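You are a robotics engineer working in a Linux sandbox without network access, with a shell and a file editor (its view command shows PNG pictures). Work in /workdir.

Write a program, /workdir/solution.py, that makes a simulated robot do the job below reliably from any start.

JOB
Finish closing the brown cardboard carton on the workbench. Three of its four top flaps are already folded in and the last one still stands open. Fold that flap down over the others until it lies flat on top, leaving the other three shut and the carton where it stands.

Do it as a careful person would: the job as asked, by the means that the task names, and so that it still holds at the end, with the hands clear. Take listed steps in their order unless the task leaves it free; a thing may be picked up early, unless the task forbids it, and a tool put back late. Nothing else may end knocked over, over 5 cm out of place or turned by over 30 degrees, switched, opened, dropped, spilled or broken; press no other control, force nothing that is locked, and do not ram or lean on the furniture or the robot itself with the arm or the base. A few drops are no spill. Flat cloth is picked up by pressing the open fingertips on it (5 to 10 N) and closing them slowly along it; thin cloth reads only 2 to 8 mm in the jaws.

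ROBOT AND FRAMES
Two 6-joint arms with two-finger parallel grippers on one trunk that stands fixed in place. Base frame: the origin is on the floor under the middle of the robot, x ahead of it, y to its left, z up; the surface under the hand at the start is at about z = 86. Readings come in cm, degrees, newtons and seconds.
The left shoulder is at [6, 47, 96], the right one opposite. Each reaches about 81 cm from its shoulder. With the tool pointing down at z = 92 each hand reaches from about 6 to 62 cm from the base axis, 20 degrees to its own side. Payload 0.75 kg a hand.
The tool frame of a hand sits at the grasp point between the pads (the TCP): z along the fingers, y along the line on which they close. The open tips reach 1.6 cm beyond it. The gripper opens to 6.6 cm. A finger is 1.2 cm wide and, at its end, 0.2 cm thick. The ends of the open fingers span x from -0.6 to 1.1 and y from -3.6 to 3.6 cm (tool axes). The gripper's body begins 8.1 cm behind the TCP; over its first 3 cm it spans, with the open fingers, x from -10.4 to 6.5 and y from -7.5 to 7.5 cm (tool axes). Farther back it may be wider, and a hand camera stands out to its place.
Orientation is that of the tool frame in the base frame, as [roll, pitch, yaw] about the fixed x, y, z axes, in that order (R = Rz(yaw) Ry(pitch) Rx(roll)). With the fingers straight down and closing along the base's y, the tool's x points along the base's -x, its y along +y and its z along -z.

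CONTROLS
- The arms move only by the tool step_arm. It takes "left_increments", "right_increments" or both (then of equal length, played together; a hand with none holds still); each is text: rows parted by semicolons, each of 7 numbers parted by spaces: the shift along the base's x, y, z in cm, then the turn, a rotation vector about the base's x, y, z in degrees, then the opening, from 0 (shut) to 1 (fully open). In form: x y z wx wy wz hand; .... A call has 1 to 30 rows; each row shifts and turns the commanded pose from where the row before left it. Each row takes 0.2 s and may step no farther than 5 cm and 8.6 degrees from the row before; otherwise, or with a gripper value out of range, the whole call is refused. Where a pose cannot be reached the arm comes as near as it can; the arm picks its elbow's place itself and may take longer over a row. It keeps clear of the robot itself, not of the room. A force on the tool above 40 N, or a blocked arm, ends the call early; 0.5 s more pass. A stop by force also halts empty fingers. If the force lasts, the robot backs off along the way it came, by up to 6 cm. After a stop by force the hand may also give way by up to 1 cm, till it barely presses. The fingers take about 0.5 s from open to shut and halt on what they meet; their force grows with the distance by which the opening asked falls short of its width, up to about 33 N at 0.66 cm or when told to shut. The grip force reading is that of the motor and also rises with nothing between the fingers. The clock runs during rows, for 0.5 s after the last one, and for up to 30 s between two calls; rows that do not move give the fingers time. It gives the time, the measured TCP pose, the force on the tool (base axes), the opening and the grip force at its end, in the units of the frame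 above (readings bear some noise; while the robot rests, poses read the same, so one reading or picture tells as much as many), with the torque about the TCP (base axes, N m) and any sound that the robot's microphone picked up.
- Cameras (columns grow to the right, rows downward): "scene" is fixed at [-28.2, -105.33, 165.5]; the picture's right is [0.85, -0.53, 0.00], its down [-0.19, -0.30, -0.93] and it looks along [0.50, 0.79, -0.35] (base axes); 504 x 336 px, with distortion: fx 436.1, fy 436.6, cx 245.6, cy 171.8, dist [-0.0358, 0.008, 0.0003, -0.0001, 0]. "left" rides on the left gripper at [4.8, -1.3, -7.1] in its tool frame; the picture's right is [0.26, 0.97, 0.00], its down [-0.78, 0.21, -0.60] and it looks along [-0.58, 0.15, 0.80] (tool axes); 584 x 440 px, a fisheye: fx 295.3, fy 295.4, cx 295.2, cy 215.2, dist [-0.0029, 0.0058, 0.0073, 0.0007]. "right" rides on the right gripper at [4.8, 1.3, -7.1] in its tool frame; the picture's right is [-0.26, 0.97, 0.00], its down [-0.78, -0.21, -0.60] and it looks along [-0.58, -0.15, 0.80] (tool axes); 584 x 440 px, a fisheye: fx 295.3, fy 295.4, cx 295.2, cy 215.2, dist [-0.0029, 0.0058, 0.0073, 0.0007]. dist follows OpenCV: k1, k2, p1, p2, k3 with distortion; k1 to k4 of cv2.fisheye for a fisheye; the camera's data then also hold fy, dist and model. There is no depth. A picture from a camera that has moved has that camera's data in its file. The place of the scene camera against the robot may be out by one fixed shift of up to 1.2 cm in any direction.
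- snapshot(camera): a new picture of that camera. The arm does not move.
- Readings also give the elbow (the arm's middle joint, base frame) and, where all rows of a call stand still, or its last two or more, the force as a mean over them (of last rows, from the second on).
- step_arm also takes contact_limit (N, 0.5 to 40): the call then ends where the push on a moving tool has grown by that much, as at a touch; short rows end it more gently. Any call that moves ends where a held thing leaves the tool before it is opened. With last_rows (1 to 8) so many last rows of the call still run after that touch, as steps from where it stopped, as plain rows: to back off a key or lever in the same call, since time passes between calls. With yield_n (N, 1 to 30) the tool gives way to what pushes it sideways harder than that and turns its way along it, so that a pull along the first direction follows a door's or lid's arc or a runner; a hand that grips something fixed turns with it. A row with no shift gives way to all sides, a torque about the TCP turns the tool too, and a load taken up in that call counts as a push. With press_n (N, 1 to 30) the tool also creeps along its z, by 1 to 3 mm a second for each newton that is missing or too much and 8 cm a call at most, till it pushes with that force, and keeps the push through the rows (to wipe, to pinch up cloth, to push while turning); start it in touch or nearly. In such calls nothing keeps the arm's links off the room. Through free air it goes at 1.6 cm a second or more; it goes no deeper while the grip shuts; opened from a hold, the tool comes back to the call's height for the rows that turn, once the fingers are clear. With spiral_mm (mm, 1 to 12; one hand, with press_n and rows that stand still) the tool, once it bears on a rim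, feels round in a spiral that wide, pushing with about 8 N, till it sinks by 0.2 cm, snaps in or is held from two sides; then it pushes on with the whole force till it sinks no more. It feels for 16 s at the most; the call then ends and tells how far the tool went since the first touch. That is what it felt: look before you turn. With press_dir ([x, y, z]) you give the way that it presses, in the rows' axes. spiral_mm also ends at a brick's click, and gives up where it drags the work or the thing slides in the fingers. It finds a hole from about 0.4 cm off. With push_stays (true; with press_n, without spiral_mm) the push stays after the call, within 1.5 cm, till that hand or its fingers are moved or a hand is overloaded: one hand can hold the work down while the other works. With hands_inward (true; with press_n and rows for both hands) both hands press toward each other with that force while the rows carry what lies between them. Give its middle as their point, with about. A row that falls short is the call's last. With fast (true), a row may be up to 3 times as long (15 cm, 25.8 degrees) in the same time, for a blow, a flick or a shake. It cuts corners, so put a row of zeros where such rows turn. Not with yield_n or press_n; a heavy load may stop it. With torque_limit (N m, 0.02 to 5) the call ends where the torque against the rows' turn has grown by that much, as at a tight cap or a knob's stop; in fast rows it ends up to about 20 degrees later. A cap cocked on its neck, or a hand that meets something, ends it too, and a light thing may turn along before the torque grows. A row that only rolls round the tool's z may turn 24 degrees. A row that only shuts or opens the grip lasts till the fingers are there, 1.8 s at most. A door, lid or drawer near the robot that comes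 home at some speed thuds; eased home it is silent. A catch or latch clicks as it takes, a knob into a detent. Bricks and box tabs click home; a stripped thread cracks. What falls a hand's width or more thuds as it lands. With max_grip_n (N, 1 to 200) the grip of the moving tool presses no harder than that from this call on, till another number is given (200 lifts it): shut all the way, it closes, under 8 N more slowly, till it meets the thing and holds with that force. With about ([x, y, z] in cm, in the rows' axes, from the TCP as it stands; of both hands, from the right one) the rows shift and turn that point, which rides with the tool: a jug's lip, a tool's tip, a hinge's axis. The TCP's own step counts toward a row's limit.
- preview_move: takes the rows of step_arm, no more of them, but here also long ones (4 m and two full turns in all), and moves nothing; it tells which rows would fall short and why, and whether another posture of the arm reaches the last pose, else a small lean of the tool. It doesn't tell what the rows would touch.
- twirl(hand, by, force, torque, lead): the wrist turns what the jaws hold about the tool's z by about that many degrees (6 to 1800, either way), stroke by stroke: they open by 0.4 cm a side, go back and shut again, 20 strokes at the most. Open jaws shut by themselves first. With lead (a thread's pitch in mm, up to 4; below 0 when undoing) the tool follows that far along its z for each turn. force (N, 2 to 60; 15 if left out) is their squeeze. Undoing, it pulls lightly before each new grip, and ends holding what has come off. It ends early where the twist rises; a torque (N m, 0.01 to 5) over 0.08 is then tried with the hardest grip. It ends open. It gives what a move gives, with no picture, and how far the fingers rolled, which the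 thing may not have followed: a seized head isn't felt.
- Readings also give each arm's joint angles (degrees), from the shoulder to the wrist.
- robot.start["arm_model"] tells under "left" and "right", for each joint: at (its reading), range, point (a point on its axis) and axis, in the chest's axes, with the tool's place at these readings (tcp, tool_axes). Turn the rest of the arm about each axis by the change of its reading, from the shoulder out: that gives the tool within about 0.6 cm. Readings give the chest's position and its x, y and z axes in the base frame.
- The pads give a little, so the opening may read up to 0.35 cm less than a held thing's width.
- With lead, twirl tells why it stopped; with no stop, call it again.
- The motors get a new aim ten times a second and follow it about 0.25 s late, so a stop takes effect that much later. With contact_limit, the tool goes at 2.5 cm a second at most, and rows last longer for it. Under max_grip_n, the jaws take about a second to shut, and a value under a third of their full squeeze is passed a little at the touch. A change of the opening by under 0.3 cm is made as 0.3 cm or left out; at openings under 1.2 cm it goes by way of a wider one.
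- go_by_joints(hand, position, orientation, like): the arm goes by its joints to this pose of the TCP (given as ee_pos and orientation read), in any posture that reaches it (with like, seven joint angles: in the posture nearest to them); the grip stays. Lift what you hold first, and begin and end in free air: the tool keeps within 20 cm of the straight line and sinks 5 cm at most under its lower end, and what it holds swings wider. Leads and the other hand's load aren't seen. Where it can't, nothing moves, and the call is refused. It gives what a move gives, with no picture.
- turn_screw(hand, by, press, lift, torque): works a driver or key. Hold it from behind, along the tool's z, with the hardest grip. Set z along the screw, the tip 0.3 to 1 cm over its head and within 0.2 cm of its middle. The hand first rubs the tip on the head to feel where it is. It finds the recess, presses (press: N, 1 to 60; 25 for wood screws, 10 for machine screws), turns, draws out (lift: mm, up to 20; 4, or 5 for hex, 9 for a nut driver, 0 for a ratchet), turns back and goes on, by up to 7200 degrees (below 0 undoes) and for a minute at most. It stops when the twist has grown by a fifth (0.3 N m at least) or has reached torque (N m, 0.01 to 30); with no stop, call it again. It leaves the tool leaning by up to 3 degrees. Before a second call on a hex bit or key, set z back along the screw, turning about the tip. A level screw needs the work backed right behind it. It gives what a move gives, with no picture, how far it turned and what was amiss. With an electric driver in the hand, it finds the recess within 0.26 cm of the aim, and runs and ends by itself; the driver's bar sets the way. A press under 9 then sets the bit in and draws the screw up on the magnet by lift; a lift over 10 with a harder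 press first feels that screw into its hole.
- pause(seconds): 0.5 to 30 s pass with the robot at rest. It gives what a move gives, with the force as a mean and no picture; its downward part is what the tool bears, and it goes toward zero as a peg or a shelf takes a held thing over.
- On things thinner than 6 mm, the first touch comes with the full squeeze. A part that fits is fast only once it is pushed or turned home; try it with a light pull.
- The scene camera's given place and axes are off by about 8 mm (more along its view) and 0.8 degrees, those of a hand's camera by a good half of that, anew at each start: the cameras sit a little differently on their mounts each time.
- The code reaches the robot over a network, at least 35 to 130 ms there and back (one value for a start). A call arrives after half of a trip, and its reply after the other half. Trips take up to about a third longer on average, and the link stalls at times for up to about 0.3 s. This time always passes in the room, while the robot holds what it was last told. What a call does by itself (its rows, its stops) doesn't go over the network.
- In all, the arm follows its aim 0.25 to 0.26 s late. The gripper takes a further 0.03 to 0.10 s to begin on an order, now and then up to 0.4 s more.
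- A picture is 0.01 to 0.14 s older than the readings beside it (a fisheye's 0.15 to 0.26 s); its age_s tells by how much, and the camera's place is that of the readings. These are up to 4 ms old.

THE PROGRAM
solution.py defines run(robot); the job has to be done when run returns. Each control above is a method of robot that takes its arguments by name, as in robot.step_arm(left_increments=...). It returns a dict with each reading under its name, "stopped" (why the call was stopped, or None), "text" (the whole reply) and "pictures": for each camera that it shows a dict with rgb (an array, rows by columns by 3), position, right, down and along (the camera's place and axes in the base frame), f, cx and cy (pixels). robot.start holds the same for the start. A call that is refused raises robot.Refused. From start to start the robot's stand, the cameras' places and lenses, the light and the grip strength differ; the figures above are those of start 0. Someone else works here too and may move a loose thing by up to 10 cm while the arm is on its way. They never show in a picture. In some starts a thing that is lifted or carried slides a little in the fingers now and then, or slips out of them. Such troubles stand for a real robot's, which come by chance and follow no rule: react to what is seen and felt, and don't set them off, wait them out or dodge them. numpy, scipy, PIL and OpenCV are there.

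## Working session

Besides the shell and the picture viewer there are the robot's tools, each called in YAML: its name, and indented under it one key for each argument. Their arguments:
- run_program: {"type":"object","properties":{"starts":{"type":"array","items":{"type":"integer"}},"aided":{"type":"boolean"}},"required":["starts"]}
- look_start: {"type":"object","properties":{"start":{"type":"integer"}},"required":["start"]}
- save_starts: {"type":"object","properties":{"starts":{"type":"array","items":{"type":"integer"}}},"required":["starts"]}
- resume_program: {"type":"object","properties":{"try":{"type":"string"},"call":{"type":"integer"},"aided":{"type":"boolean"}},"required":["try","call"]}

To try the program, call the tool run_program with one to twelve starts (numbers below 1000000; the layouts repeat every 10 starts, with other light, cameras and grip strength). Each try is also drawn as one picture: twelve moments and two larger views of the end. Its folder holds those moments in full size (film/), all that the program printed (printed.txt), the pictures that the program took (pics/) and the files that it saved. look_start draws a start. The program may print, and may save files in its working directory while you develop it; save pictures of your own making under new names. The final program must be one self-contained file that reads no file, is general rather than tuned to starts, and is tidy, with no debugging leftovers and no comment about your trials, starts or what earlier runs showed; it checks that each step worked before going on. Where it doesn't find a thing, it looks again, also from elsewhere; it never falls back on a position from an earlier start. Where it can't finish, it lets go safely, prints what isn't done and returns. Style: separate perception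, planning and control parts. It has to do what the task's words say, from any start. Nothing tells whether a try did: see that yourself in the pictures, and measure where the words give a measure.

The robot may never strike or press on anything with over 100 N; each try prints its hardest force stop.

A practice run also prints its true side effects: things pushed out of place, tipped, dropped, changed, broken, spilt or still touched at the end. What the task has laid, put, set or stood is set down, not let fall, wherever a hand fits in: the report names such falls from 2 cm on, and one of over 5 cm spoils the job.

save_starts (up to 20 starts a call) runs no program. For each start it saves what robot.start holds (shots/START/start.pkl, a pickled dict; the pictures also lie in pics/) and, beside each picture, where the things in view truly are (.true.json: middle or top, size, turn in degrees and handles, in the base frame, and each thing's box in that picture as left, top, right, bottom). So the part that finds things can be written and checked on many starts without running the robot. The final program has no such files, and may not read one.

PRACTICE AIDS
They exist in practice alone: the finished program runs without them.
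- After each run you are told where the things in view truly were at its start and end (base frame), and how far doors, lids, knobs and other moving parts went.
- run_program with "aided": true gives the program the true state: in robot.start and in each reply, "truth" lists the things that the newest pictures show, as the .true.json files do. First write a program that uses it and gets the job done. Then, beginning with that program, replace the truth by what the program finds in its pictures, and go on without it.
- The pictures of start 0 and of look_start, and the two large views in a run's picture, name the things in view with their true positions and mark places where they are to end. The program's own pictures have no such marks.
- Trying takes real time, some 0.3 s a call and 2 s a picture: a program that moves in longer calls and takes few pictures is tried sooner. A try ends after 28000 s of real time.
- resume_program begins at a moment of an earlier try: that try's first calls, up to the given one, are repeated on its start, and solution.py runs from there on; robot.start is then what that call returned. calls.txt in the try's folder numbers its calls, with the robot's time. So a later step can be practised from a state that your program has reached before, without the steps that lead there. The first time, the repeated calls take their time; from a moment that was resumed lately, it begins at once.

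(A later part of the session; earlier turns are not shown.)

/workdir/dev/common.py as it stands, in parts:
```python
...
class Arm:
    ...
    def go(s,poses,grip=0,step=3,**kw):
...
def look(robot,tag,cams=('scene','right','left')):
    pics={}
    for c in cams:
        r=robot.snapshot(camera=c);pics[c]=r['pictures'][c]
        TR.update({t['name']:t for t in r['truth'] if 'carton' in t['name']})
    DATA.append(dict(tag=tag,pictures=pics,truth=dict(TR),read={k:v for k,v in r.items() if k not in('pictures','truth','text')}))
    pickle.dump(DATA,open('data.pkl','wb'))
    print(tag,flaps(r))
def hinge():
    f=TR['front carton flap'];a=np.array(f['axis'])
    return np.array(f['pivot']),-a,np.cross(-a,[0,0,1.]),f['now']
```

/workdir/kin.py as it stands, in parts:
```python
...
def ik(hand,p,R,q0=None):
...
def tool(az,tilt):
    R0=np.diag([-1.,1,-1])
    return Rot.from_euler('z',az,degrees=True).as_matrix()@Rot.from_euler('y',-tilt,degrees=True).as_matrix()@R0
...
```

```bash
cd /workdir; cut -c1-700 runs/005_start2/printed.txt
```

```text
t: 25.5
left_ee_pos: [36.98, -12.93, 106.07]
left_orientation: [179.8, 46.3, 105.0]
left_ft_force: [-12.7, 24.8, -3.8]
left_moment: [-0.44, -0.16, 0.06]
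left_grip_width: 0.0
left_gripper_force: 19.4
left_joint angles: [59.4, 39.8, 0.0, 41.2, 13.5, 54.5, -18.9]
left_elbow: [18.09, 26.49, 115.2]
right_ee_pos: [27.43, -41.15, 131.93]
right_orientation: [178.9, 42.5, -119.0]
right_ft_force: [2.8, -1.4, 3.3]
right_moment: [-0.04, 0.0, -0.09]
right_grip_width: 6.6
right_gripper_force: 0.2
right_joint angles: [-22.0, -21.5, 0.0, 68.3, 49.2, 117.3, -53.6]
right_elbow: [0.99, -45.01, 126.1]
left joints allow a turn about the tool's z of: [150.0, -190.0]
chest position: [-0.02, -0.0, 95.99]
chest axes: [[1.0, 0.0, 0.0001], [0.0, 1.0, 0.0], [-0.0001, 0.0, 1.0]]
heard: thud ['stopped', 'text', 't', 'left_ee_pos', 'left_orientation', 'left_ft_force', 'left_moment', 'left_grip_width', 'left_gripper_force', 'left_joint angles', 'left_elbow', 'right_ee_pos', 'right_orientation', 'right_ft_force', 'right_moment', 'right_grip_width', 'right_gripper_force', 'right_joint angles', 'right_elbow', "left joints allow a turn about the tool's z of", 'chest position', 'chest axes', 'heard', 'truth', 'pictures', 'arm_model']
26.7 left cmd [ 30.  30. 128.] err [  6.74 -42.93 -18.36] [ 6.96  2.2  -4.89] F [-10.2, 17.6, -5.9] None {'front': -0.0, 'open ': ([39.0, -20.0, 95.0], -180.0)}
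t: 26.7
left_ee_pos: [36.74, -12.93, 109.64]
left_orientation: [-180.0, 44.7, 105.1]
left_ft_force: [-10.2, 17.6, -5.9]
left_moment: [-0.41, -0.14, -0.03]
left_grip_width: 6.58
left_gripper_force: 0.1
left_joint angles: [59.7, 48.1, 0.0, 17.8, 11.2, 70.8, -14.7]
left_elbow: [19.31, 24.29, 111.6]
left hand out of reach, approached as far as the arm can: row 3 (row 3: the arm is stretched; short by 2.2 cm and 0.0 degrees)
right_ee_pos: [27.43, -41.15, 131.93]
right_orientation: [178.9, 42.5, -119.0]
right_ft_force: [2.8, -1.0, 2.4]
right_moment: [-0.01, -0.01, -0.1]
right_grip_width: 6.6
right_gripper_force: 0.0
right_joint angles: [-22.0, -21.5, 0.0, 68.3, 49.2, 117.3, -53.6]
right_elbow: [0.99, -45.01, 126.1]
left joints allow a turn about the tool's z of: [160.0, -190.0]
chest position: [-0.01, -0.0, 95.99]
chest axes: [[1.0, 0.0, 0.0], [0.0, 1.0, 0.0], [0.0, 0.0, 1.0]] ['stopped', 'text', 't', 'left_ee_pos', 'left_orientation', 'left_ft_force', 'left_moment', 'left_grip_width', 'left_gripper_force', 'left_joint angles', 'left_elbow', 'left hand out of reach, approached as far as the arm can', 'right_ee_pos', 'right_orientation', 'right_ft_force', 'right_moment', 'right_grip_width', 'right_gripper_force', 'right_joint angles', 'right_elbow', "left joints allow a turn about the tool's z of", 'chest position', 'chest axes', 'truth', 'pictures']
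t: 28.2
left_ee_pos: [36.73, -12.94, 109.66]
left_orientation: [179.9, 44.8, 105.1]
left_ft_force: [-9.4, 15.5, -6.8]
left_mean force: [-9.45, 16.66, -6.29]
left_moment: [-0.42, -0.16, 0.06]
left_grip_width: 6.58
left_gripper_force: 0.0
left_joint angles: [59.7, 48.2, 0.0, 17.7, 11.2, 70.8, -14.7]
left_elbow: [19.31, 24.29, 111.6]
right_ee_pos: [27.42, -41.15, 131.94]
right_orientation: [178.9, 42.6, -118.9]
right_ft_force: [3.0, -0.4, 3.5]
right_mean force: [3.37, -0.7, 2.87]
right_moment: [0.0, -0.01, -0.1]
right_grip_width: 6.6
right_gripper_force: 0.0
right_joint angles: [-22.0, -21.5, 0.0, 68.3, 49.2, 117.3, -53.6]
right_elbow: [0.89, -45.0, 126.09]
chest position: [-0.01, -0.0, 95.99]
chest axes: [[1.0, 0.0, 0.0], [0.0, 1.0, 0.0], [0.0, 0.0, 1.0]]
{'stopped': None, 'text': 'left hand would fall short: row 1 (row 1: the arm is stretched; short by 30.0 cm and 0.0 degrees; no clear posture reaches the last pose from here)', 'left hand would fall short': 'row 1 (row 1: the arm is stretched; short by 30.0 cm and 0.0 degrees; no clear posture reaches the last pose from here)', 'truth': [{'name': 'front carton flap', 'centre': [39.0, -12.4, 104.2], 'handles': [[39.0, -19.0, 104.2]], 'moves': 'turns', 'axis': [-1.0, 0.0, 0.0], 'pivot': [39.0, -4.8, 104.1], 'now': -0.0, 'shut_open': [0.0, 255.0]}, {'name': 'right carton flap', 'centre': [29.4, -20.0, 104.2], 'handles': [[36.0, -20.0, 104.2]], 'moves': 'turns', 'axis': [0.0, -1.0, 0.0], 'pivot'
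{'stopped': None, 'text': 'every row is in reach', 'every row is in reach': '', 'truth': [{'name': 'front carton flap', 'centre': [39.0, -12.4, 104.2], 'handles': [[39.0, -19.0, 104.2]], 'moves': 'turns', 'axis': [-1.0, 0.0, 0.0], 'pivot': [39.0, -4.8, 104.1], 'now': -0.0, 'shut_open': [0.0, 255.0]}, {'name': 'right carton flap', 'centre': [29.4, -20.0, 104.2], 'handles': [[36.0, -20.0, 104.2]], 'moves': 'turns', 'axis': [0.0, -1.0, 0.0], 'pivot': [21.8, -20.0, 104.1], 'now': -0.0, 'shut_open': [0.0, 255.0]}, {'name': 'left carton flap', 'centre': [48.6, -20.0, 104.2], 'handles': [[42.0, -20.0, 104.2]], 'moves': 'turns', 'axis': [0.0, 1.0, 0.0], 'pivot': [56.2, -20.0, 104.1], 'now': -0.0, 's
```

```bash
cd /workdir; cat > t1.py <<'E'
from kin import *
np.set_printoptions(precision=1,suppress=True)
for p in [(28,-40,130),(30,-42,128),(32,-42,128),(32,-44,126),(34,-44,126),(30,-38,131),(34,-40,130),(26,-38,130)]:
    for az,t in ((70,35),(75,35),(75,40)):
        q,e=ik('right',np.array(p,float),tool(az,t));print(p,az,t,q,round(e,2))
for p in [(30,28,130),(32,30,130),(30,34,130),(32,40,130)]:
    for az,t in ((-78,42),(-78,47)):
        q,e=ik('left',np.array(p,float),tool(az,t));print(p,az,t,q,round(e,2))
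E
python3 t1.py
```

```text
(28, -40, 130) 70 35 [-11.7 -18.5   0.   66.6  40.5 119.1 -57.5] 0.0
(28, -40, 130) 75 35 [-12.  -16.8   0.   65.1  42.1 121.5 -61.1] 0.0
(28, -40, 130) 75 40 [-16.1 -18.4   0.   69.2  47.6 119.6 -63.1] 0.0
(30, -42, 128) 70 35 [-16.  -17.1   0.   70.4  40.  117.3 -64.1] 0.0
(30, -42, 128) 75 35 [-16.1 -15.4   0.   68.8  41.3 119.8 -67.8] 0.0
(30, -42, 128) 75 40 [-19.7 -16.6   0.   72.4  46.6 118.3 -69.5] 0.0
(32, -42, 128) 70 35 [-14.6 -13.7   0.   67.3  39.5 116.3 -63.4] 0.0
(32, -42, 128) 75 35 [-14.7 -11.9   0.   65.5  40.9 118.9 -67. ] 0.0
(32, -42, 128) 75 40 [-18.1 -13.2   0.   69.2  46.1 117.2 -68.6] 0.0
(32, -44, 126) 70 35 [-19.4 -15.1   0.   73.2  39.3 115.3 -69.9] 0.0
(32, -44, 126) 75 35 [-19.3 -13.3   0.   71.5  40.3 117.9 -73.6] 0.0
(32, -44, 126) 75 40 [-22.5 -14.2   0.   74.7  45.5 116.8 -75.2] 0.0
(34, -44, 126) 70 35 [-17.9 -11.6   0.   69.9  39.  114.4 -69. ] 0.0
(34, -44, 126) 75 35 [-17.8  -9.7   0.   67.9  40.  117.1 -72.6] 0.0
(34, -44, 126) 75 40 [-20.8 -10.7   0.   71.3  45.1 115.7 -74.1] 0.0
(30, -38, 131) 70 35 [ -5.  -13.9   0.   60.   38.6 117.5 -51.7] 0.0
(30, -38, 131) 75 35 [ -5.6 -12.1   0.   58.3  40.8 120.  -55.3] 0.0
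(30, -38, 131) 75 40 [ -9.3 -14.2   0.   63.   45.9 117.2 -57.4] 0.0
(34, -40, 130) 70 35 [ -8.9  -7.7   0.   56.3  39.3 117.3 -56. ] 0.0
(34, -40, 130) 75 35 [ -9.2  -5.7   0.   54.1  41.2 120.1 -59.3] 0.0
(34, -40, 130) 75 40 [-12.3  -7.7   0.   58.9  46.1 117.2 -61.1] 0.0
(26, -38, 130) 70 35 [ -6.2 -22.3   0.   69.5  38.7 117.1 -53.3] 0.0
(26, -38, 130) 75 35 [ -6.9 -20.7   0.   68.3  40.7 119.5 -57.3] 0.0
(26, -38, 130) 75 40 [-11.5 -22.4   0.   72.4  46.3 117.6 -59.6] 0.0
(30, 28, 130) -78 42 [ 15.6 -14.5   0.   66.8  37.3 102.  -45.9] 0.0
(30, 28, 130) -78 47 [ 12.7 -17.    0.   72.   42.1  98.1 -48.8] 0.0
(32, 30, 130) -78 42 [  9.6 -11.7   0.   64.2  40.  104.9 -49.8] 0.0
(32, 30, 130) -78 47 [  6.7 -14.1   0.   69.4  44.9 101.3 -52.6] 0.0
(30, 34, 130) -78 42 [ -0.2 -15.9   0.   68.2  44.2 110.3 -55.7] 0.0
(30, 34, 130) -78 47 [ -3.5 -17.9   0.   72.8  49.3 107.7 -58.2] 0.0
(32, 40, 130) -78 42 [-14.6 -10.8   0.   63.3  49.5 118.5 -64.4] 0.0
(32, 40, 130) -78 47 [-17.6 -12.3   0.   67.7  54.4 116.5 -66.3] 0.0
```

```bash
cd /workdir; sed -i 's/^        print(r\[.t.\],h,.*$/        if r["stopped"] or "reach" in r["text"] or "heard" in r["text"]: print(r["t"],r["stopped"],[l for l in r["text"].split("\\n") if "reach" in l or "heard" in l])/' dev/common.py; cat dev/common.py > solution.py; cat >> solution.py <<'E'
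def run(robot):
    rng=np.random.default_rng(int(robot.start['pictures']['scene']['rgb'].sum()))
    L=Arm(robot,'left');Rr=Arm(robot,'right')
    Rr.go([(Rr.p+[0,0,8],Rr.R),([28,-41,130],tool(72,37))],grip=1)
    L.go([(L.p+[0,0,8],L.R),([30,34,130],tool(-76,44))],grip=1)
    robot.pause(seconds=0.5)
    look(robot,'view')
    def pose(th,r=9,off=0.3,dx=-2):
        H,al,inw,_=hinge()
        t=np.radians(th);z=np.array([0,0,1.]);u=inw*np.cos(t)+z*np.sin(t);n=-inw*np.sin(t)+z*np.cos(t)
        R=tool(np.degrees(np.arctan2(inw[1],inw[0]))+15,47+23*min(th,100)/100)
        tip=H+r*u+off*n+dx*al
        return tip-1.6*R.apply([0,0,1]),R
    L.go([pose(100,off=12)])
    look(robot,'pre')
    a=rng.uniform(35,80)
    L.go([pose(100,off=3)]+[pose(t) for t in np.linspace(100,a,6)],step=1.5)
    look(robot,'mid',('scene','right'))
    b=rng.uniform(11,24)
    L.go([pose(t) for t in np.linspace(a,b,6)],step=1)
    p,R=pose(b)
    L.go([(p+[0,4,6],R),([30,34,130],tool(-76,44))])
    L.go([(L.p,L.R)]*3,grip=1)
    look(robot,'ajar')
    L.go([(p+[0,4,8],R),(p,R)])
    L.go([pose(t) for t in (b,5,0)],step=0.4)
    p,R=pose(0)
    L.go([(p+[0,4,7],R),([30,34,130],tool(-76,44))])
    L.go([(L.p,L.R)]*3,grip=1)
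    look(robot,'end')
E
```

```text
(no output)
```

run_program:
  starts: [0,1,2,3,5,6,7,8,10,11,12,15]
  aided: true

```text
start 0: the program ran to its end; ended at 37 s after 26 calls; force stops 0; side effects: none; picture: runs/006_start0/film.png
truly, at the start (base frame, cm): front carton flap middle [39.0, 1.6, 111.6], turned to 100.0 degrees (shut 0.0, open 255.0); back carton flap middle [39.0, -22.6, 104.2], turned to -0.0 degrees (shut 0.0, open 255.0); purple idler wheel bearing middle [30.0, 38.0, 88.6], slid to 0.0 (shut 0.0, open 0.7); pliers middle [28.3, 52.7, 86.8], turned -70.0 degrees; idler wheel middle [30.0, 38.0, 87.1], turned -180.0 degrees; printed spacer middle [30.0, -57.0, 86.9], turned -180.0 degrees; yellow idler wheel bearing middle [30.0, 30.0, 88.6], slid to 0.0 (shut 0.0, open 0.7); grey idler wheel bearing middle [38.0, 30.0, 88.6], slid to 0.0 (shut 0.0, open 0.7); idler wheel middle [30.0, 30.0, 87.1], turned -180.0 degrees; printed spacer middle [30.0, -65.0, 86.9], turned -180.0 degrees; right carton flap middle [29.4, -15.0, 104.2], turned to -0.0 degrees (shut 0.0, open 255.0); idler wheel middle [38.0, 30.0, 87.1], turned -180.0 degrees; mini printer load button middle [54.2, 45.7, 90.5], slid to -0.0 (shut 0.0, open 0.3); printed spacer middle [38.0, -65.0, 86.9], turned 180.0 degrees; mini printer home button middle [54.2, 49.1, 90.5], slid to -0.0 (shut 0.0, open 0.3); mini printer print button middle [54.2, 42.3, 90.5], slid to -0.0 (shut 0.0, open 0.3)
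truly, at the end (base frame, cm): front carton flap middle [39.0, -7.4, 104.2], turned to -0.0 degrees (shut 0.0, open 255.0); back carton flap middle [39.0, -22.6, 104.2], turned to -0.0 degrees (shut 0.0, open 255.0); right carton flap middle [29.4, -15.0, 104.2], turned to -0.0 degrees (shut 0.0, open 255.0); purple idler wheel bearing middle [30.0, 38.0, 88.6], slid to 0.0 (shut 0.0, open 0.7); yellow idler wheel bearing middle [30.0, 30.0, 88.6], slid to 0.0 (shut 0.0, open 0.7); left carton flap middle [48.6, -15.0, 104.2], turned to -0.0 degrees (shut 0.0, open 255.0); grey idler wheel bearing middle [38.0, 30.0, 88.6], slid to 0.0 (shut 0.0, open 0.7); idler wheel middle [30.0, 38.0, 87.1], turned -180.0 degrees; idler wheel middle [30.0, 30.0, 87.1], turned -180.0 degrees; idler wheel middle [38.0, 30.0, 87.1], turned -180.0 degrees
truly, parts that move: front carton flap turns from 0 (shut) to 255 (open) degrees: 100 at the start, -0 to 100 on the way, -0 at the end; back carton flap turns from 0 (shut) to 255 (open) degrees: -0 at the start, -0 to -0 on the way, -0 at the end; purple idler wheel bearing slides from 0 (shut) to 7 (open) mm: 0 at the start, 0 to 0 on the way, 0 at the end; yellow idler wheel bearing slides from 0 (shut) to 7 (open) mm: 0 at the start, 0 to 0 on the way, 0 at the end; grey idler wheel bearing slides from 0 (shut) to 7 (open) mm: 0 at the start, 0 to 0 on the way, 0 at the end; right carton flap turns from 0 (shut) to 255 (open) degrees: -0 at the start, -0 to -0 on the way, -0 at the end; mini printer load button slides from 0 (shut) to 3 (open) mm: -0 at the start, -0 to -0 on the way, -0 at the end; mini printer home button slides from 0 (shut) to 3 (open) mm: -0 at the start, -0 to -0 on the way, -0 at the end
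view {'front': 100.0}
pre {'front': 100.0, 'open ': ([39.0, -15.0, 95.0], -180.0)}
mid {'front': 82.3, 'open ': ([39.0, -15.0, 95.0], -180.0)}
ajar {'front': 1.2}
31.3 None ['heard: thud']
end {'front': -0.0}

start 1: the program ran to its end; ended at 38 s after 26 calls; force stops 0; side effects: none; picture: runs/006_start1/film.png
truly, at the start (base frame, cm): front carton flap middle [44.0, 1.6, 111.6], turned to 100.0 degrees (shut 0.0, open 255.0); purple idler wheel bearing middle [35.0, 38.0, 88.6], slid to 0.0 (shut 0.0, open 0.7); pliers middle [33.3, 52.7, 86.8], turned -70.0 degrees; back carton flap middle [44.0, -22.6, 104.2], turned to -0.0 degrees (shut 0.0, open 255.0); idler wheel middle [35.0, 38.0, 87.1], turned -180.0 degrees; printed spacer middle [35.0, -57.0, 86.9], turned -180.0 degrees; yellow idler wheel bearing middle [35.0, 30.0, 88.6], slid to 0.0 (shut 0.0, open 0.7); idler wheel middle [35.0, 30.0, 87.1], turned -180.0 degrees; right carton flap middle [34.4, -15.0, 104.2], turned to -0.0 degrees (shut 0.0, open 255.0); printed spacer middle [35.0, -65.0, 86.9], turned -180.0 degrees; wire brush middle [34.0, 73.0, 88.0], turned -80.0 degrees; idler wheel middle [43.0, 30.0, 87.1], turned -180.0 degrees; printed spacer middle [43.0, -65.0, 86.9], turned 180.0 degrees; sample spool middle [47.5, 67.0, 88.1], turned -70.0 degrees; mini printer load button middle [59.2, 45.7, 90.5], slid to -0.0 (shut 0.0, open 0.3); mini printer home button middle [59.2, 49.1, 90.5], slid to -0.0 (shut 0.0, open 0.3)
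truly, at the end (base frame, cm): front carton flap middle [44.0, -7.4, 104.2], turned to -0.0 degrees (shut 0.0, open 255.0); back carton flap middle [44.0, -22.6, 104.2], turned to -0.0 degrees (shut 0.0, open 255.0); right carton flap middle [34.4, -15.0, 104.2], turned to -0.0 degrees (shut 0.0, open 255.0); yellow idler wheel bearing middle [35.0, 30.0, 88.6], slid to 0.0 (shut 0.0, open 0.7); idler wheel middle [35.0, 38.0, 87.1], turned -180.0 degrees; idler wheel middle [35.0, 30.0, 87.1], turned -180.0 degrees; grey idler wheel bearing middle [43.0, 30.0, 88.6], slid to 0.0 (shut 0.0, open 0.7); idler wheel middle [43.0, 30.0, 87.1], turned -180.0 degrees; left carton flap middle [53.6, -15.0, 104.2], turned to -0.0 degrees (shut 0.0, open 255.0)
truly, parts that move: front carton flap turns from 0 (shut) to 255 (open) degrees: 100 at the start, -0 to 100 on the way, -0 at the end; purple idler wheel bearing slides from 0 (shut) to 7 (open) mm: 0 at the start, 0 to 0 on the way, 0 at the end; back carton flap turns from 0 (shut) to 255 (open) degrees: -0 at the start, -0 to -0 on the way, -0 at the end; yellow idler wheel bearing slides from 0 (shut) to 7 (open) mm: 0 at the start, 0 to 0 on the way, 0 at the end; right carton flap turns from 0 (shut) to 255 (open) degrees: -0 at the start, -0 to -0 on the way, -0 at the end; mini printer load button slides from 0 (shut) to 3 (open) mm: -0 at the start, -0 to -0 on the way, -0 at the end; mini printer home button slides from 0 (shut) to 3 (open) mm: -0 at the start, -0 to -0 on the way, -0 at the end; mini printer print button slides from 0 (shut) to 3 (open) mm: -0 at the start, -0 to -0 on the way, -0 at the end
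view {'front': 100.0}
pre {'front': 100.0, 'open ': ([44.0, -15.0, 95.0], -180.0)}
mid {'front': 25.3, 'open ': ([44.0, -15.0, 95.0], -180.0)}
ajar {'front': 7.3}
31.5 None ['heard: thud']
end {'front': -0.0}

start 2: the program ran to its end; ended at 39 s after 26 calls; force stops 0; side effects: none; picture: runs/006_start2/film.png
truly, at the start (base frame, cm): front carton flap middle [39.0, -3.4, 111.6], turned to 100.0 degrees (shut 0.0, open 255.0); back carton flap middle [39.0, -27.6, 104.2], turned to -0.0 degrees (shut 0.0, open 255.0); pliers middle [28.3, 47.7, 86.8], turned -70.0 degrees; right carton flap middle [29.4, -20.0, 104.2], turned to -0.0 degrees (shut 0.0, open 255.0); purple idler wheel bearing middle [30.0, 33.0, 88.6], slid to 0.0 (shut 0.0, open 0.7); idler wheel middle [30.0, 33.0, 87.1], turned -180.0 degrees; printed spacer middle [30.0, -62.0, 86.9], turned -180.0 degrees; wire brush middle [29.0, 68.0, 88.0], turned -80.0 degrees; sample spool middle [42.5, 62.0, 88.1], turned -70.0 degrees; left carton flap middle [48.6, -20.0, 104.2], turned to -0.0 degrees (shut 0.0, open 255.0); yellow idler wheel bearing middle [30.0, 25.0, 88.6], slid to 0.0 (shut 0.0, open 0.7); mini printer home button middle [54.2, 44.1, 90.5], slid to -0.0 (shut 0.0, open 0.3); black damper foot rubber cap middle [52.0, -43.0, 88.6], slid to -0.0 (shut 0.0, open 0.7); mini printer load button middle [54.2, 40.7, 90.5], slid to -0.0 (shut 0.0, open 0.3); grey idler wheel bearing middle [38.0, 25.0, 88.6], slid to 0.0 (shut 0.0, open 0.7); idler wheel middle [30.0, 25.0, 87.1], turned -180.0 degrees
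truly, at the end (base frame, cm): front carton flap middle [39.0, -12.4, 104.2], turned to -0.0 degrees (shut 0.0, open 255.0); back carton flap middle [39.0, -27.6, 104.2], turned to -0.0 degrees (shut 0.0, open 255.0); right carton flap middle [29.4, -20.0, 104.2], turned to -0.0 degrees (shut 0.0, open 255.0); left carton flap middle [48.6, -20.0, 104.2], turned to -0.0 degrees (shut 0.0, open 255.0); purple idler wheel bearing middle [30.0, 33.0, 88.6], slid to 0.0 (shut 0.0, open 0.7); yellow idler wheel bearing middle [30.0, 25.0, 88.6], slid to 0.0 (shut 0.0, open 0.7); idler wheel middle [30.0, 33.0, 87.1], turned -180.0 degrees; grey idler wheel bearing middle [38.0, 25.0, 88.6], slid to 0.0 (shut 0.0, open 0.7); idler wheel middle [30.0, 25.0, 87.1], turned -180.0 degrees; idler wheel middle [38.0, 25.0, 87.1], turned -180.0 degrees; open carton middle [39.0, -20.0, 95.0], turned -180.0 degrees
truly, parts that move: front carton flap turns from 0 (shut) to 255 (open) degrees: 100 at the start, -0 to 100 on the way, -0 at the end; back carton flap turns from 0 (shut) to 255 (open) degrees: -0 at the start, -0 to -0 on the way, -0 at the end; right carton flap turns from 0 (shut) to 255 (open) degrees: -0 at the start, -0 to -0 on the way, -0 at the end; purple idler wheel bearing slides from 0 (shut) to 7 (open) mm: 0 at the start, 0 to 0 on the way, 0 at the end; left carton flap turns from 0 (shut) to 255 (open) degrees: -0 at the start, -0 to -0 on the way, -0 at the end; yellow idler wheel bearing slides from 0 (shut) to 7 (open) mm: 0 at the start, 0 to 0 on the way, 0 at the end; mini printer home button slides from 0 (shut) to 3 (open) mm: -0 at the start, -0 to -0 on the way, -0 at the end; black damper foot rubber cap slides from 0 (shut) to 7 (open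) mm: -0 at the start, -0 to -0 on the way, -0 at the end
view {'front': 100.0, 'open ': ([39.0, -20.0, 95.0], -180.0)}
pre {'front': 100.0, 'open ': ([39.0, -20.0, 95.0], -180.0)}
mid {'front': 69.2, 'open ': ([39.0, -20.0, 95.0], 180.0)}
ajar {'front': 5.3, 'open ': ([39.0, -20.0, 95.0], -180.0)}
32.3 None ['heard: thud']
end {'front': -0.0, 'open ': ([39.0, -20.0, 95.0], -180.0)}

start 3: the program ran to its end; ended at 37 s after 26 calls; force stops 0; side effects: none; picture: runs/006_start3/film.png
truly, at the start (base frame, cm): front carton flap middle [39.0, 1.6, 111.6], turned to 100.0 degrees (shut 0.0, open 255.0); back carton flap middle [39.0, -22.6, 104.2], turned to -0.0 degrees (shut 0.0, open 255.0); purple idler wheel bearing middle [30.0, 38.0, 88.6], slid to 0.0 (shut 0.0, open 0.7); pliers middle [28.3, 52.7, 86.8], turned -70.0 degrees; idler wheel middle [30.0, 38.0, 87.1], turned -180.0 degrees; printed spacer middle [30.0, -57.0, 86.9], turned -180.0 degrees; yellow idler wheel bearing middle [30.0, 30.0, 88.6], slid to 0.0 (shut 0.0, open 0.7); grey idler wheel bearing middle [38.0, 30.0, 88.6], slid to 0.0 (shut 0.0, open 0.7); idler wheel middle [30.0, 30.0, 87.1], turned -180.0 degrees; printed spacer middle [30.0, -65.0, 86.9], turned -180.0 degrees; right carton flap middle [29.4, -15.0, 104.2], turned to -0.0 degrees (shut 0.0, open 255.0); idler wheel middle [38.0, 30.0, 87.1], turned -180.0 degrees; printed spacer middle [38.0, -65.0, 86.9], turned 180.0 degrees; mini printer load button middle [54.2, 45.7, 90.5], slid to -0.0 (shut 0.0, open 0.3); mini printer home button middle [54.2, 49.1, 90.5], slid to -0.0 (shut 0.0, open 0.3); mini printer print button middle [54.2, 42.3, 90.5], slid to -0.0 (shut 0.0, open 0.3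)
truly, at the end (base frame, cm): front carton flap middle [39.0, -7.4, 104.2], turned to -0.0 degrees (shut 0.0, open 255.0); back carton flap middle [39.0, -22.6, 104.2], turned to -0.0 degrees (shut 0.0, open 255.0); right carton flap middle [29.4, -15.0, 104.2], turned to -0.0 degrees (shut 0.0, open 255.0); yellow idler wheel bearing middle [30.0, 30.0, 88.6], slid to 0.0 (shut 0.0, open 0.7); purple idler wheel bearing middle [30.0, 38.0, 88.6], slid to 0.0 (shut 0.0, open 0.7); grey idler wheel bearing middle [38.0, 30.0, 88.6], slid to 0.0 (shut 0.0, open 0.7); left carton flap middle [48.6, -15.0, 104.2], turned to -0.0 degrees (shut 0.0, open 255.0); idler wheel middle [30.0, 30.0, 87.1], turned -180.0 degrees; idler wheel middle [30.0, 38.0, 87.1], turned -180.0 degrees; idler wheel middle [38.0, 30.0, 87.1], turned -180.0 degrees
truly, parts that move: front carton flap turns from 0 (shut) to 255 (open) degrees: 100 at the start, -0 to 100 on the way, -0 at the end; back carton flap turns from 0 (shut) to 255 (open) degrees: -0 at the start, -0 to -0 on the way, -0 at the end; purple idler wheel bearing slides from 0 (shut) to 7 (open) mm: 0 at the start, 0 to 0 on the way, 0 at the end; yellow idler wheel bearing slides from 0 (shut) to 7 (open) mm: 0 at the start, 0 to 0 on the way, 0 at the end; grey idler wheel bearing slides from 0 (shut) to 7 (open) mm: 0 at the start, 0 to 0 on the way, 0 at the end; right carton flap turns from 0 (shut) to 255 (open) degrees: -0 at the start, -0 to -0 on the way, -0 at the end; mini printer load button slides from 0 (shut) to 3 (open) mm: -0 at the start, -0 to -0 on the way, -0 at the end; mini printer home button slides from 0 (shut) to 3 (open) mm: -0 at the start, -0 to -0 on the way, -0 at the end
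view {'front': 100.0}
pre {'front': 100.0, 'open ': ([39.0, -15.0, 95.0], -180.0)}
mid {'front': 66.7, 'open ': ([39.0, -15.0, 95.0], -180.0)}
ajar {'front': 8.9}
31.1 None ['heard: thud']
end {'front': -0.0}

start 5: the program ran to its end; ended at 39 s after 26 calls; force stops 0; side effects: none; picture: runs/006_start5/film.png
truly, at the start (base frame, cm): front carton flap middle [39.0, -3.4, 111.6], turned to 100.0 degrees (shut 0.0, open 255.0); back carton flap middle [39.0, -27.6, 104.2], turned to -0.0 degrees (shut 0.0, open 255.0); right carton flap middle [29.4, -20.0, 104.2], turned to -0.0 degrees (shut 0.0, open 255.0); pliers middle [28.3, 47.7, 86.8], turned -70.0 degrees; purple idler wheel bearing middle [30.0, 33.0, 88.6], slid to 0.0 (shut 0.0, open 0.7); idler wheel middle [30.0, 33.0, 87.1], turned -180.0 degrees; printed spacer middle [30.0, -62.0, 86.9], turned -180.0 degrees; wire brush middle [29.0, 68.0, 88.0], turned -80.0 degrees; sample spool middle [42.5, 62.0, 88.1], turned -70.0 degrees; left carton flap middle [48.6, -20.0, 104.2], turned to -0.0 degrees (shut 0.0, open 255.0); yellow idler wheel bearing middle [30.0, 25.0, 88.6], slid to 0.0 (shut 0.0, open 0.7); mini printer home button middle [54.2, 44.1, 90.5], slid to -0.0 (shut 0.0, open 0.3); black damper foot rubber cap middle [52.0, -43.0, 88.6], slid to -0.0 (shut 0.0, open 0.7); mini printer load button middle [54.2, 40.7, 90.5], slid to -0.0 (shut 0.0, open 0.3); grey idler wheel bearing middle [38.0, 25.0, 88.6], slid to 0.0 (shut 0.0, open 0.7); idler wheel middle [30.0, 25.0, 87.1], turned -180.0 degrees
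truly, at the end (base frame, cm): front carton flap middle [39.0, -12.2, 104.2], turned to -0.0 degrees (shut 0.0, open 255.0); back carton flap middle [39.0, -27.4, 104.2], turned to -0.0 degrees (shut 0.0, open 255.0); right carton flap middle [29.4, -19.8, 104.2], turned to -0.0 degrees (shut 0.0, open 255.0); left carton flap middle [48.6, -19.8, 104.2], turned to -0.0 degrees (shut 0.0, open 255.0); purple idler wheel bearing middle [30.0, 33.0, 88.6], slid to 0.0 (shut 0.0, open 0.7); yellow idler wheel bearing middle [30.0, 25.0, 88.6], slid to 0.0 (shut 0.0, open 0.7); idler wheel middle [30.0, 33.0, 87.1], turned -180.0 degrees; grey idler wheel bearing middle [38.0, 25.0, 88.6], slid to 0.0 (shut 0.0, open 0.7); idler wheel middle [30.0, 25.0, 87.1], turned -180.0 degrees; idler wheel middle [38.0, 25.0, 87.1], turned -180.0 degrees; pliers middle [28.3, 47.7, 86.8], turned -70.0 degrees
truly, parts that move: front carton flap turns from 0 (shut) to 255 (open) degrees: 100 at the start, -0 to 100 on the way, -0 at the end; back carton flap turns from 0 (shut) to 255 (open) degrees: -0 at the start, -0 to -0 on the way, -0 at the end; right carton flap turns from 0 (shut) to 255 (open) degrees: -0 at the start, -0 to -0 on the way, -0 at the end; purple idler wheel bearing slides from 0 (shut) to 7 (open) mm: 0 at the start, 0 to 0 on the way, 0 at the end; left carton flap turns from 0 (shut) to 255 (open) degrees: -0 at the start, -0 to -0 on the way, -0 at the end; yellow idler wheel bearing slides from 0 (shut) to 7 (open) mm: 0 at the start, 0 to 0 on the way, 0 at the end; mini printer home button slides from 0 (shut) to 3 (open) mm: -0 at the start, -0 to -0 on the way, -0 at the end; black damper foot rubber cap slides from 0 (shut) to 7 (open) mm: -0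 at the start, -0 to -0 on the way, -0 at the end
view {'front': 100.0}
pre {'front': 100.0, 'open ': ([39.0, -20.0, 95.0], -180.0)}
mid {'front': 63.1, 'open ': ([39.0, -20.0, 95.0], -180.0)}
24.1 None ['heard: thud']
ajar {'front': -0.0}
end {'front': -0.0}

start 6: the program ran to its end; ended at 38 s after 26 calls; force stops 0; side effects: none; picture: runs/006_start6/film.png
truly, at the start (base frame, cm): front carton flap middle [39.0, 1.6, 111.6], turned to 100.0 degrees (shut 0.0, open 255.0); back carton flap middle [39.0, -22.6, 104.2], turned to -0.0 degrees (shut 0.0, open 255.0); purple idler wheel bearing middle [30.0, 38.0, 88.6], slid to 0.0 (shut 0.0, open 0.7); pliers middle [28.3, 52.7, 86.8], turned -70.0 degrees; idler wheel middle [30.0, 38.0, 87.1], turned -180.0 degrees; printed spacer middle [30.0, -57.0, 86.9], turned -180.0 degrees; yellow idler wheel bearing middle [30.0, 30.0, 88.6], slid to 0.0 (shut 0.0, open 0.7); grey idler wheel bearing middle [38.0, 30.0, 88.6], slid to 0.0 (shut 0.0, open 0.7); idler wheel middle [30.0, 30.0, 87.1], turned -180.0 degrees; printed spacer middle [30.0, -65.0, 86.9], turned -180.0 degrees; right carton flap middle [29.4, -15.0, 104.2], turned to -0.0 degrees (shut 0.0, open 255.0); idler wheel middle [38.0, 30.0, 87.1], turned -180.0 degrees; printed spacer middle [38.0, -65.0, 86.9], turned 180.0 degrees; mini printer load button middle [54.2, 45.7, 90.5], slid to -0.0 (shut 0.0, open 0.3); mini printer home button middle [54.2, 49.1, 90.5], slid to -0.0 (shut 0.0, open 0.3); mini printer print button middle [54.2, 42.3, 90.5], slid to -0.0 (shut 0.0, open 0.3)
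truly, at the end (base frame, cm): front carton flap middle [39.0, -7.4, 104.2], turned to -0.0 degrees (shut 0.0, open 255.0); back carton flap middle [39.0, -22.6, 104.2], turned to -0.0 degrees (shut 0.0, open 255.0); right carton flap middle [29.4, -15.0, 104.2], turned to -0.0 degrees (shut 0.0, open 255.0); left carton flap middle [48.6, -15.0, 104.2], turned to -0.0 degrees (shut 0.0, open 255.0); purple idler wheel bearing middle [30.0, 38.0, 88.6], slid to 0.0 (shut 0.0, open 0.7); yellow idler wheel bearing middle [30.0, 30.0, 88.6], slid to 0.0 (shut 0.0, open 0.7); grey idler wheel bearing middle [38.0, 30.0, 88.6], slid to 0.0 (shut 0.0, open 0.7); idler wheel middle [30.0, 38.0, 87.1], turned -180.0 degrees; idler wheel middle [30.0, 30.0, 87.1], turned -180.0 degrees; idler wheel middle [38.0, 30.0, 87.1], turned -180.0 degrees
truly, parts that move: front carton flap turns from 0 (shut) to 255 (open) degrees: 100 at the start, -0 to 100 on the way, -0 at the end; back carton flap turns from 0 (shut) to 255 (open) degrees: -0 at the start, -0 to -0 on the way, -0 at the end; purple idler wheel bearing slides from 0 (shut) to 7 (open) mm: 0 at the start, 0 to 0 on the way, 0 at the end; yellow idler wheel bearing slides from 0 (shut) to 7 (open) mm: 0 at the start, 0 to 0 on the way, 0 at the end; grey idler wheel bearing slides from 0 (shut) to 7 (open) mm: 0 at the start, 0 to 0 on the way, 0 at the end; right carton flap turns from 0 (shut) to 255 (open) degrees: -0 at the start, -0 to -0 on the way, -0 at the end; mini printer load button slides from 0 (shut) to 3 (open) mm: -0 at the start, -0 to -0 on the way, -0 at the end; mini printer home button slides from 0 (shut) to 3 (open) mm: -0 at the start, -0 to -0 on the way, -0 at the end
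view {'front': 100.0}
pre {'front': 100.0, 'open ': ([39.0, -15.0, 95.0], -180.0)}
mid {'front': 45.5, 'open ': ([39.0, -15.0, 95.0], -180.0)}
ajar {'front': 1.0}
31.5 None ['heard: thud']
end {'front': -0.0}

start 7: the program ran to its end; ended at 37 s after 26 calls; force stops 0; side effects: none; picture: runs/006_start7/film.png
truly, at the start (base frame, cm): front carton flap middle [44.0, 1.6, 111.6], turned to 100.0 degrees (shut 0.0, open 255.0); purple idler wheel bearing middle [35.0, 38.0, 88.6], slid to 0.0 (shut 0.0, open 0.7); pliers middle [33.3, 52.7, 86.8], turned -70.0 degrees; back carton flap middle [44.0, -22.6, 104.2], turned to -0.0 degrees (shut 0.0, open 255.0); idler wheel middle [35.0, 38.0, 87.1], turned -180.0 degrees; printed spacer middle [35.0, -57.0, 86.9], turned -180.0 degrees; yellow idler wheel bearing middle [35.0, 30.0, 88.6], slid to 0.0 (shut 0.0, open 0.7); idler wheel middle [35.0, 30.0, 87.1], turned -180.0 degrees; right carton flap middle [34.4, -15.0, 104.2], turned to -0.0 degrees (shut 0.0, open 255.0); printed spacer middle [35.0, -65.0, 86.9], turned -180.0 degrees; wire brush middle [34.0, 73.0, 88.0], turned -80.0 degrees; idler wheel middle [43.0, 30.0, 87.1], turned -180.0 degrees; printed spacer middle [43.0, -65.0, 86.9], turned 180.0 degrees; sample spool middle [47.5, 67.0, 88.1], turned -70.0 degrees; mini printer load button middle [59.2, 45.7, 90.5], slid to -0.0 (shut 0.0, open 0.3); mini printer home button middle [59.2, 49.1, 90.5], slid to -0.0 (shut 0.0, open 0.3)
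truly, at the end (base frame, cm): front carton flap middle [44.0, -7.4, 104.2], turned to -0.0 degrees (shut 0.0, open 255.0); back carton flap middle [44.0, -22.6, 104.2], turned to -0.0 degrees (shut 0.0, open 255.0); right carton flap middle [34.4, -15.0, 104.2], turned to -0.0 degrees (shut 0.0, open 255.0); yellow idler wheel bearing middle [35.0, 30.0, 88.6], slid to 0.0 (shut 0.0, open 0.7); purple idler wheel bearing middle [35.0, 38.0, 88.6], slid to 0.0 (shut 0.0, open 0.7); idler wheel middle [35.0, 30.0, 87.1], turned -180.0 degrees; idler wheel middle [35.0, 38.0, 87.1], turned -180.0 degrees; grey idler wheel bearing middle [43.0, 30.0, 88.6], slid to 0.0 (shut 0.0, open 0.7); idler wheel middle [43.0, 30.0, 87.1], turned -180.0 degrees; left carton flap middle [53.6, -15.0, 104.2], turned to -0.0 degrees (shut 0.0, open 255.0)
truly, parts that move: front carton flap turns from 0 (shut) to 255 (open) degrees: 100 at the start, -0 to 100 on the way, -0 at the end; purple idler wheel bearing slides from 0 (shut) to 7 (open) mm: 0 at the start, 0 to 0 on the way, 0 at the end; back carton flap turns from 0 (shut) to 255 (open) degrees: -0 at the start, -0 to -0 on the way, -0 at the end; yellow idler wheel bearing slides from 0 (shut) to 7 (open) mm: 0 at the start, 0 to 0 on the way, 0 at the end; right carton flap turns from 0 (shut) to 255 (open) degrees: -0 at the start, -0 to -0 on the way, -0 at the end; mini printer load button slides from 0 (shut) to 3 (open) mm: -0 at the start, -0 to -0 on the way, -0 at the end; mini printer home button slides from 0 (shut) to 3 (open) mm: -0 at the start, -0 to -0 on the way, -0 at the end; mini printer print button slides from 0 (shut) to 3 (open) mm: -0 at the start, -0 to -0 on the way, -0 at the end
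view {'front': 100.0}
pre {'front': 100.0, 'open ': ([44.0, -15.0, 95.0], -180.0)}
mid {'front': 42.6, 'open ': ([44.0, -15.0, 95.0], -180.0)}
ajar {'front': -0.0}
end {'front': -0.0}

start 8: the program ran to its end; ended at 39 s after 26 calls; force stops 0; side effects: none; picture: runs/006_start8/film.png
truly, at the start (base frame, cm): front carton flap middle [39.0, -3.4, 111.6], turned to 100.0 degrees (shut 0.0, open 255.0); back carton flap middle [39.0, -27.6, 104.2], turned to -0.0 degrees (shut 0.0, open 255.0); pliers middle [28.3, 47.7, 86.8], turned -70.0 degrees; right carton flap middle [29.4, -20.0, 104.2], turned to -0.0 degrees (shut 0.0, open 255.0); purple idler wheel bearing middle [30.0, 33.0, 88.6], slid to 0.0 (shut 0.0, open 0.7); idler wheel middle [30.0, 33.0, 87.1], turned -180.0 degrees; printed spacer middle [30.0, -62.0, 86.9], turned -180.0 degrees; wire brush middle [29.0, 68.0, 88.0], turned -80.0 degrees; sample spool middle [42.5, 62.0, 88.1], turned -70.0 degrees; left carton flap middle [48.6, -20.0, 104.2], turned to -0.0 degrees (shut 0.0, open 255.0); mini printer home button middle [54.2, 44.1, 90.5], slid to -0.0 (shut 0.0, open 0.3); yellow idler wheel bearing middle [30.0, 25.0, 88.6], slid to 0.0 (shut 0.0, open 0.7); black damper foot rubber cap middle [52.0, -43.0, 88.6], slid to -0.0 (shut 0.0, open 0.7); mini printer load button middle [54.2, 40.7, 90.5], slid to -0.0 (shut 0.0, open 0.3); grey idler wheel bearing middle [38.0, 25.0, 88.6], slid to 0.0 (shut 0.0, open 0.7); idler wheel middle [30.0, 25.0, 87.1], turned -180.0 degrees
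truly, at the end (base frame, cm): front carton flap middle [39.0, -12.4, 104.2], turned to -0.0 degrees (shut 0.0, open 255.0); back carton flap middle [39.0, -27.6, 104.2], turned to -0.0 degrees (shut 0.0, open 255.0); right carton flap middle [29.4, -20.0, 104.2], turned to -0.0 degrees (shut 0.0, open 255.0); left carton flap middle [48.6, -20.0, 104.2], turned to -0.0 degrees (shut 0.0, open 255.0); purple idler wheel bearing middle [30.0, 33.0, 88.6], slid to 0.0 (shut 0.0, open 0.7); yellow idler wheel bearing middle [30.0, 25.0, 88.6], slid to 0.0 (shut 0.0, open 0.7); idler wheel middle [30.0, 33.0, 87.1], turned -180.0 degrees; grey idler wheel bearing middle [38.0, 25.0, 88.6], slid to 0.0 (shut 0.0, open 0.7); idler wheel middle [30.0, 25.0, 87.1], turned -180.0 degrees; idler wheel middle [38.0, 25.0, 87.1], turned -180.0 degrees; open carton middle [39.0, -20.0, 95.0], turned -180.0 degrees; pliers middle [28.3, 47.7, 86.8], turned -70.0 degrees
truly, parts that move: front carton flap turns from 0 (shut) to 255 (open) degrees: 100 at the start, -0 to 100 on the way, -0 at the end; back carton flap turns from 0 (shut) to 255 (open) degrees: -0 at the start, -0 to -0 on the way, -0 at the end; right carton flap turns from 0 (shut) to 255 (open) degrees: -0 at the start, -0 to -0 on the way, -0 at the end; purple idler wheel bearing slides from 0 (shut) to 7 (open) mm: 0 at the start, 0 to 0 on the way, 0 at the end; left carton flap turns from 0 (shut) to 255 (open) degrees: -0 at the start, -0 to -0 on the way, -0 at the end; mini printer home button slides from 0 (shut) to 3 (open) mm: -0 at the start, -0 to -0 on the way, -0 at the end; yellow idler wheel bearing slides from 0 (shut) to 7 (open) mm: 0 at the start, 0 to 0 on the way, 0 at the end; black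 damper foot rubber cap slides from 0 (shut) to 7 (open) mm: -0 at the start, -0 to -0 on the way, -0 at the end
view {'front': 100.0, 'open ': ([39.0, -20.0, 95.0], -180.0)}
pre {'front': 100.0, 'open ': ([39.0, -20.0, 95.0], -180.0)}
mid {'front': 53.7, 'open ': ([39.0, -20.0, 95.0], -180.0)}
ajar {'front': -0.0, 'open ': ([39.0, -20.0, 95.0], -180.0)}
end {'front': -0.0, 'open ': ([39.0, -20.0, 95.0], -180.0)}

start 10: the program ran to its end; ended at 36 s after 26 calls; force stops 0; side effects: none; picture: runs/006_start10/film.png
truly, at the start (base frame, cm): front carton flap middle [39.0, 1.6, 111.6], turned to 100.0 degrees (shut 0.0, open 255.0); back carton flap middle [39.0, -22.6, 104.2], turned to -0.0 degrees (shut 0.0, open 255.0); purple idler wheel bearing middle [30.0, 38.0, 88.6], slid to 0.0 (shut 0.0, open 0.7); pliers middle [28.3, 52.7, 86.8], turned -70.0 degrees; idler wheel middle [30.0, 38.0, 87.1], turned -180.0 degrees; printed spacer middle [30.0, -57.0, 86.9], turned -180.0 degrees; yellow idler wheel bearing middle [30.0, 30.0, 88.6], slid to 0.0 (shut 0.0, open 0.7); grey idler wheel bearing middle [38.0, 30.0, 88.6], slid to 0.0 (shut 0.0, open 0.7); idler wheel middle [30.0, 30.0, 87.1], turned -180.0 degrees; printed spacer middle [30.0, -65.0, 86.9], turned -180.0 degrees; right carton flap middle [29.4, -15.0, 104.2], turned to -0.0 degrees (shut 0.0, open 255.0); idler wheel middle [38.0, 30.0, 87.1], turned -180.0 degrees; mini printer load button middle [54.2, 45.7, 90.5], slid to -0.0 (shut 0.0, open 0.3); printed spacer middle [38.0, -65.0, 86.9], turned 180.0 degrees; mini printer home button middle [54.2, 49.1, 90.5], slid to -0.0 (shut 0.0, open 0.3); mini printer print button middle [54.2, 42.3, 90.5],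 slid to -0.0 (shut 0.0, open 0.3)
truly, at the end (base frame, cm): front carton flap middle [39.0, -7.4, 104.2], turned to -0.0 degrees (shut 0.0, open 255.0); back carton flap middle [39.0, -22.6, 104.2], turned to -0.0 degrees (shut 0.0, open 255.0); right carton flap middle [29.4, -15.0, 104.2], turned to -0.0 degrees (shut 0.0, open 255.0); purple idler wheel bearing middle [30.0, 38.0, 88.6], slid to 0.0 (shut 0.0, open 0.7); yellow idler wheel bearing middle [30.0, 30.0, 88.6], slid to 0.0 (shut 0.0, open 0.7); left carton flap middle [48.6, -15.0, 104.2], turned to -0.0 degrees (shut 0.0, open 255.0); grey idler wheel bearing middle [38.0, 30.0, 88.6], slid to 0.0 (shut 0.0, open 0.7); idler wheel middle [30.0, 38.0, 87.1], turned -180.0 degrees; idler wheel middle [30.0, 30.0, 87.1], turned -180.0 degrees; idler wheel middle [38.0, 30.0, 87.1], turned -180.0 degrees
truly, parts that move: front carton flap turns from 0 (shut) to 255 (open) degrees: 100 at the start, -0 to 100 on the way, -0 at the end; back carton flap turns from 0 (shut) to 255 (open) degrees: -0 at the start, -0 to -0 on the way, -0 at the end; purple idler wheel bearing slides from 0 (shut) to 7 (open) mm: 0 at the start, 0 to 0 on the way, 0 at the end; yellow idler wheel bearing slides from 0 (shut) to 7 (open) mm: 0 at the start, 0 to 0 on the way, 0 at the end; grey idler wheel bearing slides from 0 (shut) to 7 (open) mm: 0 at the start, 0 to 0 on the way, 0 at the end; right carton flap turns from 0 (shut) to 255 (open) degrees: -0 at the start, -0 to -0 on the way, -0 at the end; mini printer load button slides from 0 (shut) to 3 (open) mm: -0 at the start, -0 to -0 on the way, -0 at the end; mini printer home button slides from 0 (shut) to 3 (open) mm: -0 at the start, -0 to -0 on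 the way, -0 at the end
view {'front': 100.0}
pre {'front': 100.0, 'open ': ([39.0, -15.0, 95.0], -180.0)}
mid {'front': 65.8, 'open ': ([39.0, -15.0, 95.0], -180.0)}
22.1 None ['heard: thud']
ajar {'front': -0.0}
end {'front': -0.0}

start 11: the program ran to its end; ended at 37 s after 26 calls; force stops 0; side effects: none; picture: runs/006_start11/film.png
truly, at the start (base frame, cm): front carton flap middle [44.0, 1.6, 111.6], turned to 100.0 degrees (shut 0.0, open 255.0); purple idler wheel bearing middle [35.0, 38.0, 88.6], slid to 0.0 (shut 0.0, open 0.7); pliers middle [33.3, 52.7, 86.8], turned -70.0 degrees; back carton flap middle [44.0, -22.6, 104.2], turned to -0.0 degrees (shut 0.0, open 255.0); idler wheel middle [35.0, 38.0, 87.1], turned -180.0 degrees; printed spacer middle [35.0, -57.0, 86.9], turned -180.0 degrees; yellow idler wheel bearing middle [35.0, 30.0, 88.6], slid to 0.0 (shut 0.0, open 0.7); idler wheel middle [35.0, 30.0, 87.1], turned -180.0 degrees; right carton flap middle [34.4, -15.0, 104.2], turned to -0.0 degrees (shut 0.0, open 255.0); printed spacer middle [35.0, -65.0, 86.9], turned -180.0 degrees; grey idler wheel bearing middle [43.0, 30.0, 88.6], slid to 0.0 (shut 0.0, open 0.7); wire brush middle [34.0, 73.0, 88.0], turned -80.0 degrees; idler wheel middle [43.0, 30.0, 87.1], turned -180.0 degrees; printed spacer middle [43.0, -65.0, 86.9], turned 180.0 degrees; sample spool middle [47.5, 67.0, 88.1], turned -70.0 degrees; mini printer load button middle [59.2, 45.7, 90.5], slid to -0.0 (shut 0.0, open 0.3)
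truly, at the end (base frame, cm): front carton flap middle [44.0, -7.4, 104.2], turned to -0.0 degrees (shut 0.0, open 255.0); back carton flap middle [44.0, -22.6, 104.2], turned to -0.0 degrees (shut 0.0, open 255.0); right carton flap middle [34.4, -15.0, 104.2], turned to -0.0 degrees (shut 0.0, open 255.0); yellow idler wheel bearing middle [35.0, 30.0, 88.6], slid to 0.0 (shut 0.0, open 0.7); idler wheel middle [35.0, 30.0, 87.1], turned -180.0 degrees; idler wheel middle [35.0, 38.0, 87.1], turned -180.0 degrees; grey idler wheel bearing middle [43.0, 30.0, 88.6], slid to 0.0 (shut 0.0, open 0.7); idler wheel middle [43.0, 30.0, 87.1], turned -180.0 degrees; left carton flap middle [53.6, -15.0, 104.2], turned to -0.0 degrees (shut 0.0, open 255.0)
truly, parts that move: front carton flap turns from 0 (shut) to 255 (open) degrees: 100 at the start, -0 to 100 on the way, -0 at the end; purple idler wheel bearing slides from 0 (shut) to 7 (open) mm: 0 at the start, 0 to 0 on the way, 0 at the end; back carton flap turns from 0 (shut) to 255 (open) degrees: -0 at the start, -0 to -0 on the way, -0 at the end; yellow idler wheel bearing slides from 0 (shut) to 7 (open) mm: 0 at the start, 0 to 0 on the way, 0 at the end; right carton flap turns from 0 (shut) to 255 (open) degrees: -0 at the start, -0 to -0 on the way, -0 at the end; grey idler wheel bearing slides from 0 (shut) to 7 (open) mm: 0 at the start, 0 to 0 on the way, 0 at the end; mini printer load button slides from 0 (shut) to 3 (open) mm: -0 at the start, -0 to -0 on the way, -0 at the end; mini printer home button slides from 0 (shut) to 3 (open) mm: -0 at the start, -0 to -0 on the way, -0 at the end
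view {'front': 100.0}
pre {'front': 100.0, 'open ': ([44.0, -15.0, 95.0], -180.0)}
mid {'front': 74.0, 'open ': ([44.0, -15.0, 95.0], -180.0)}
ajar {'front': 7.5}
30.8 None ['heard: thud']
end {'front': -0.0}

start 12: the program ran to its end; ended at 40 s after 26 calls; force stops 0; side effects: none; picture: runs/006_start12/film.png
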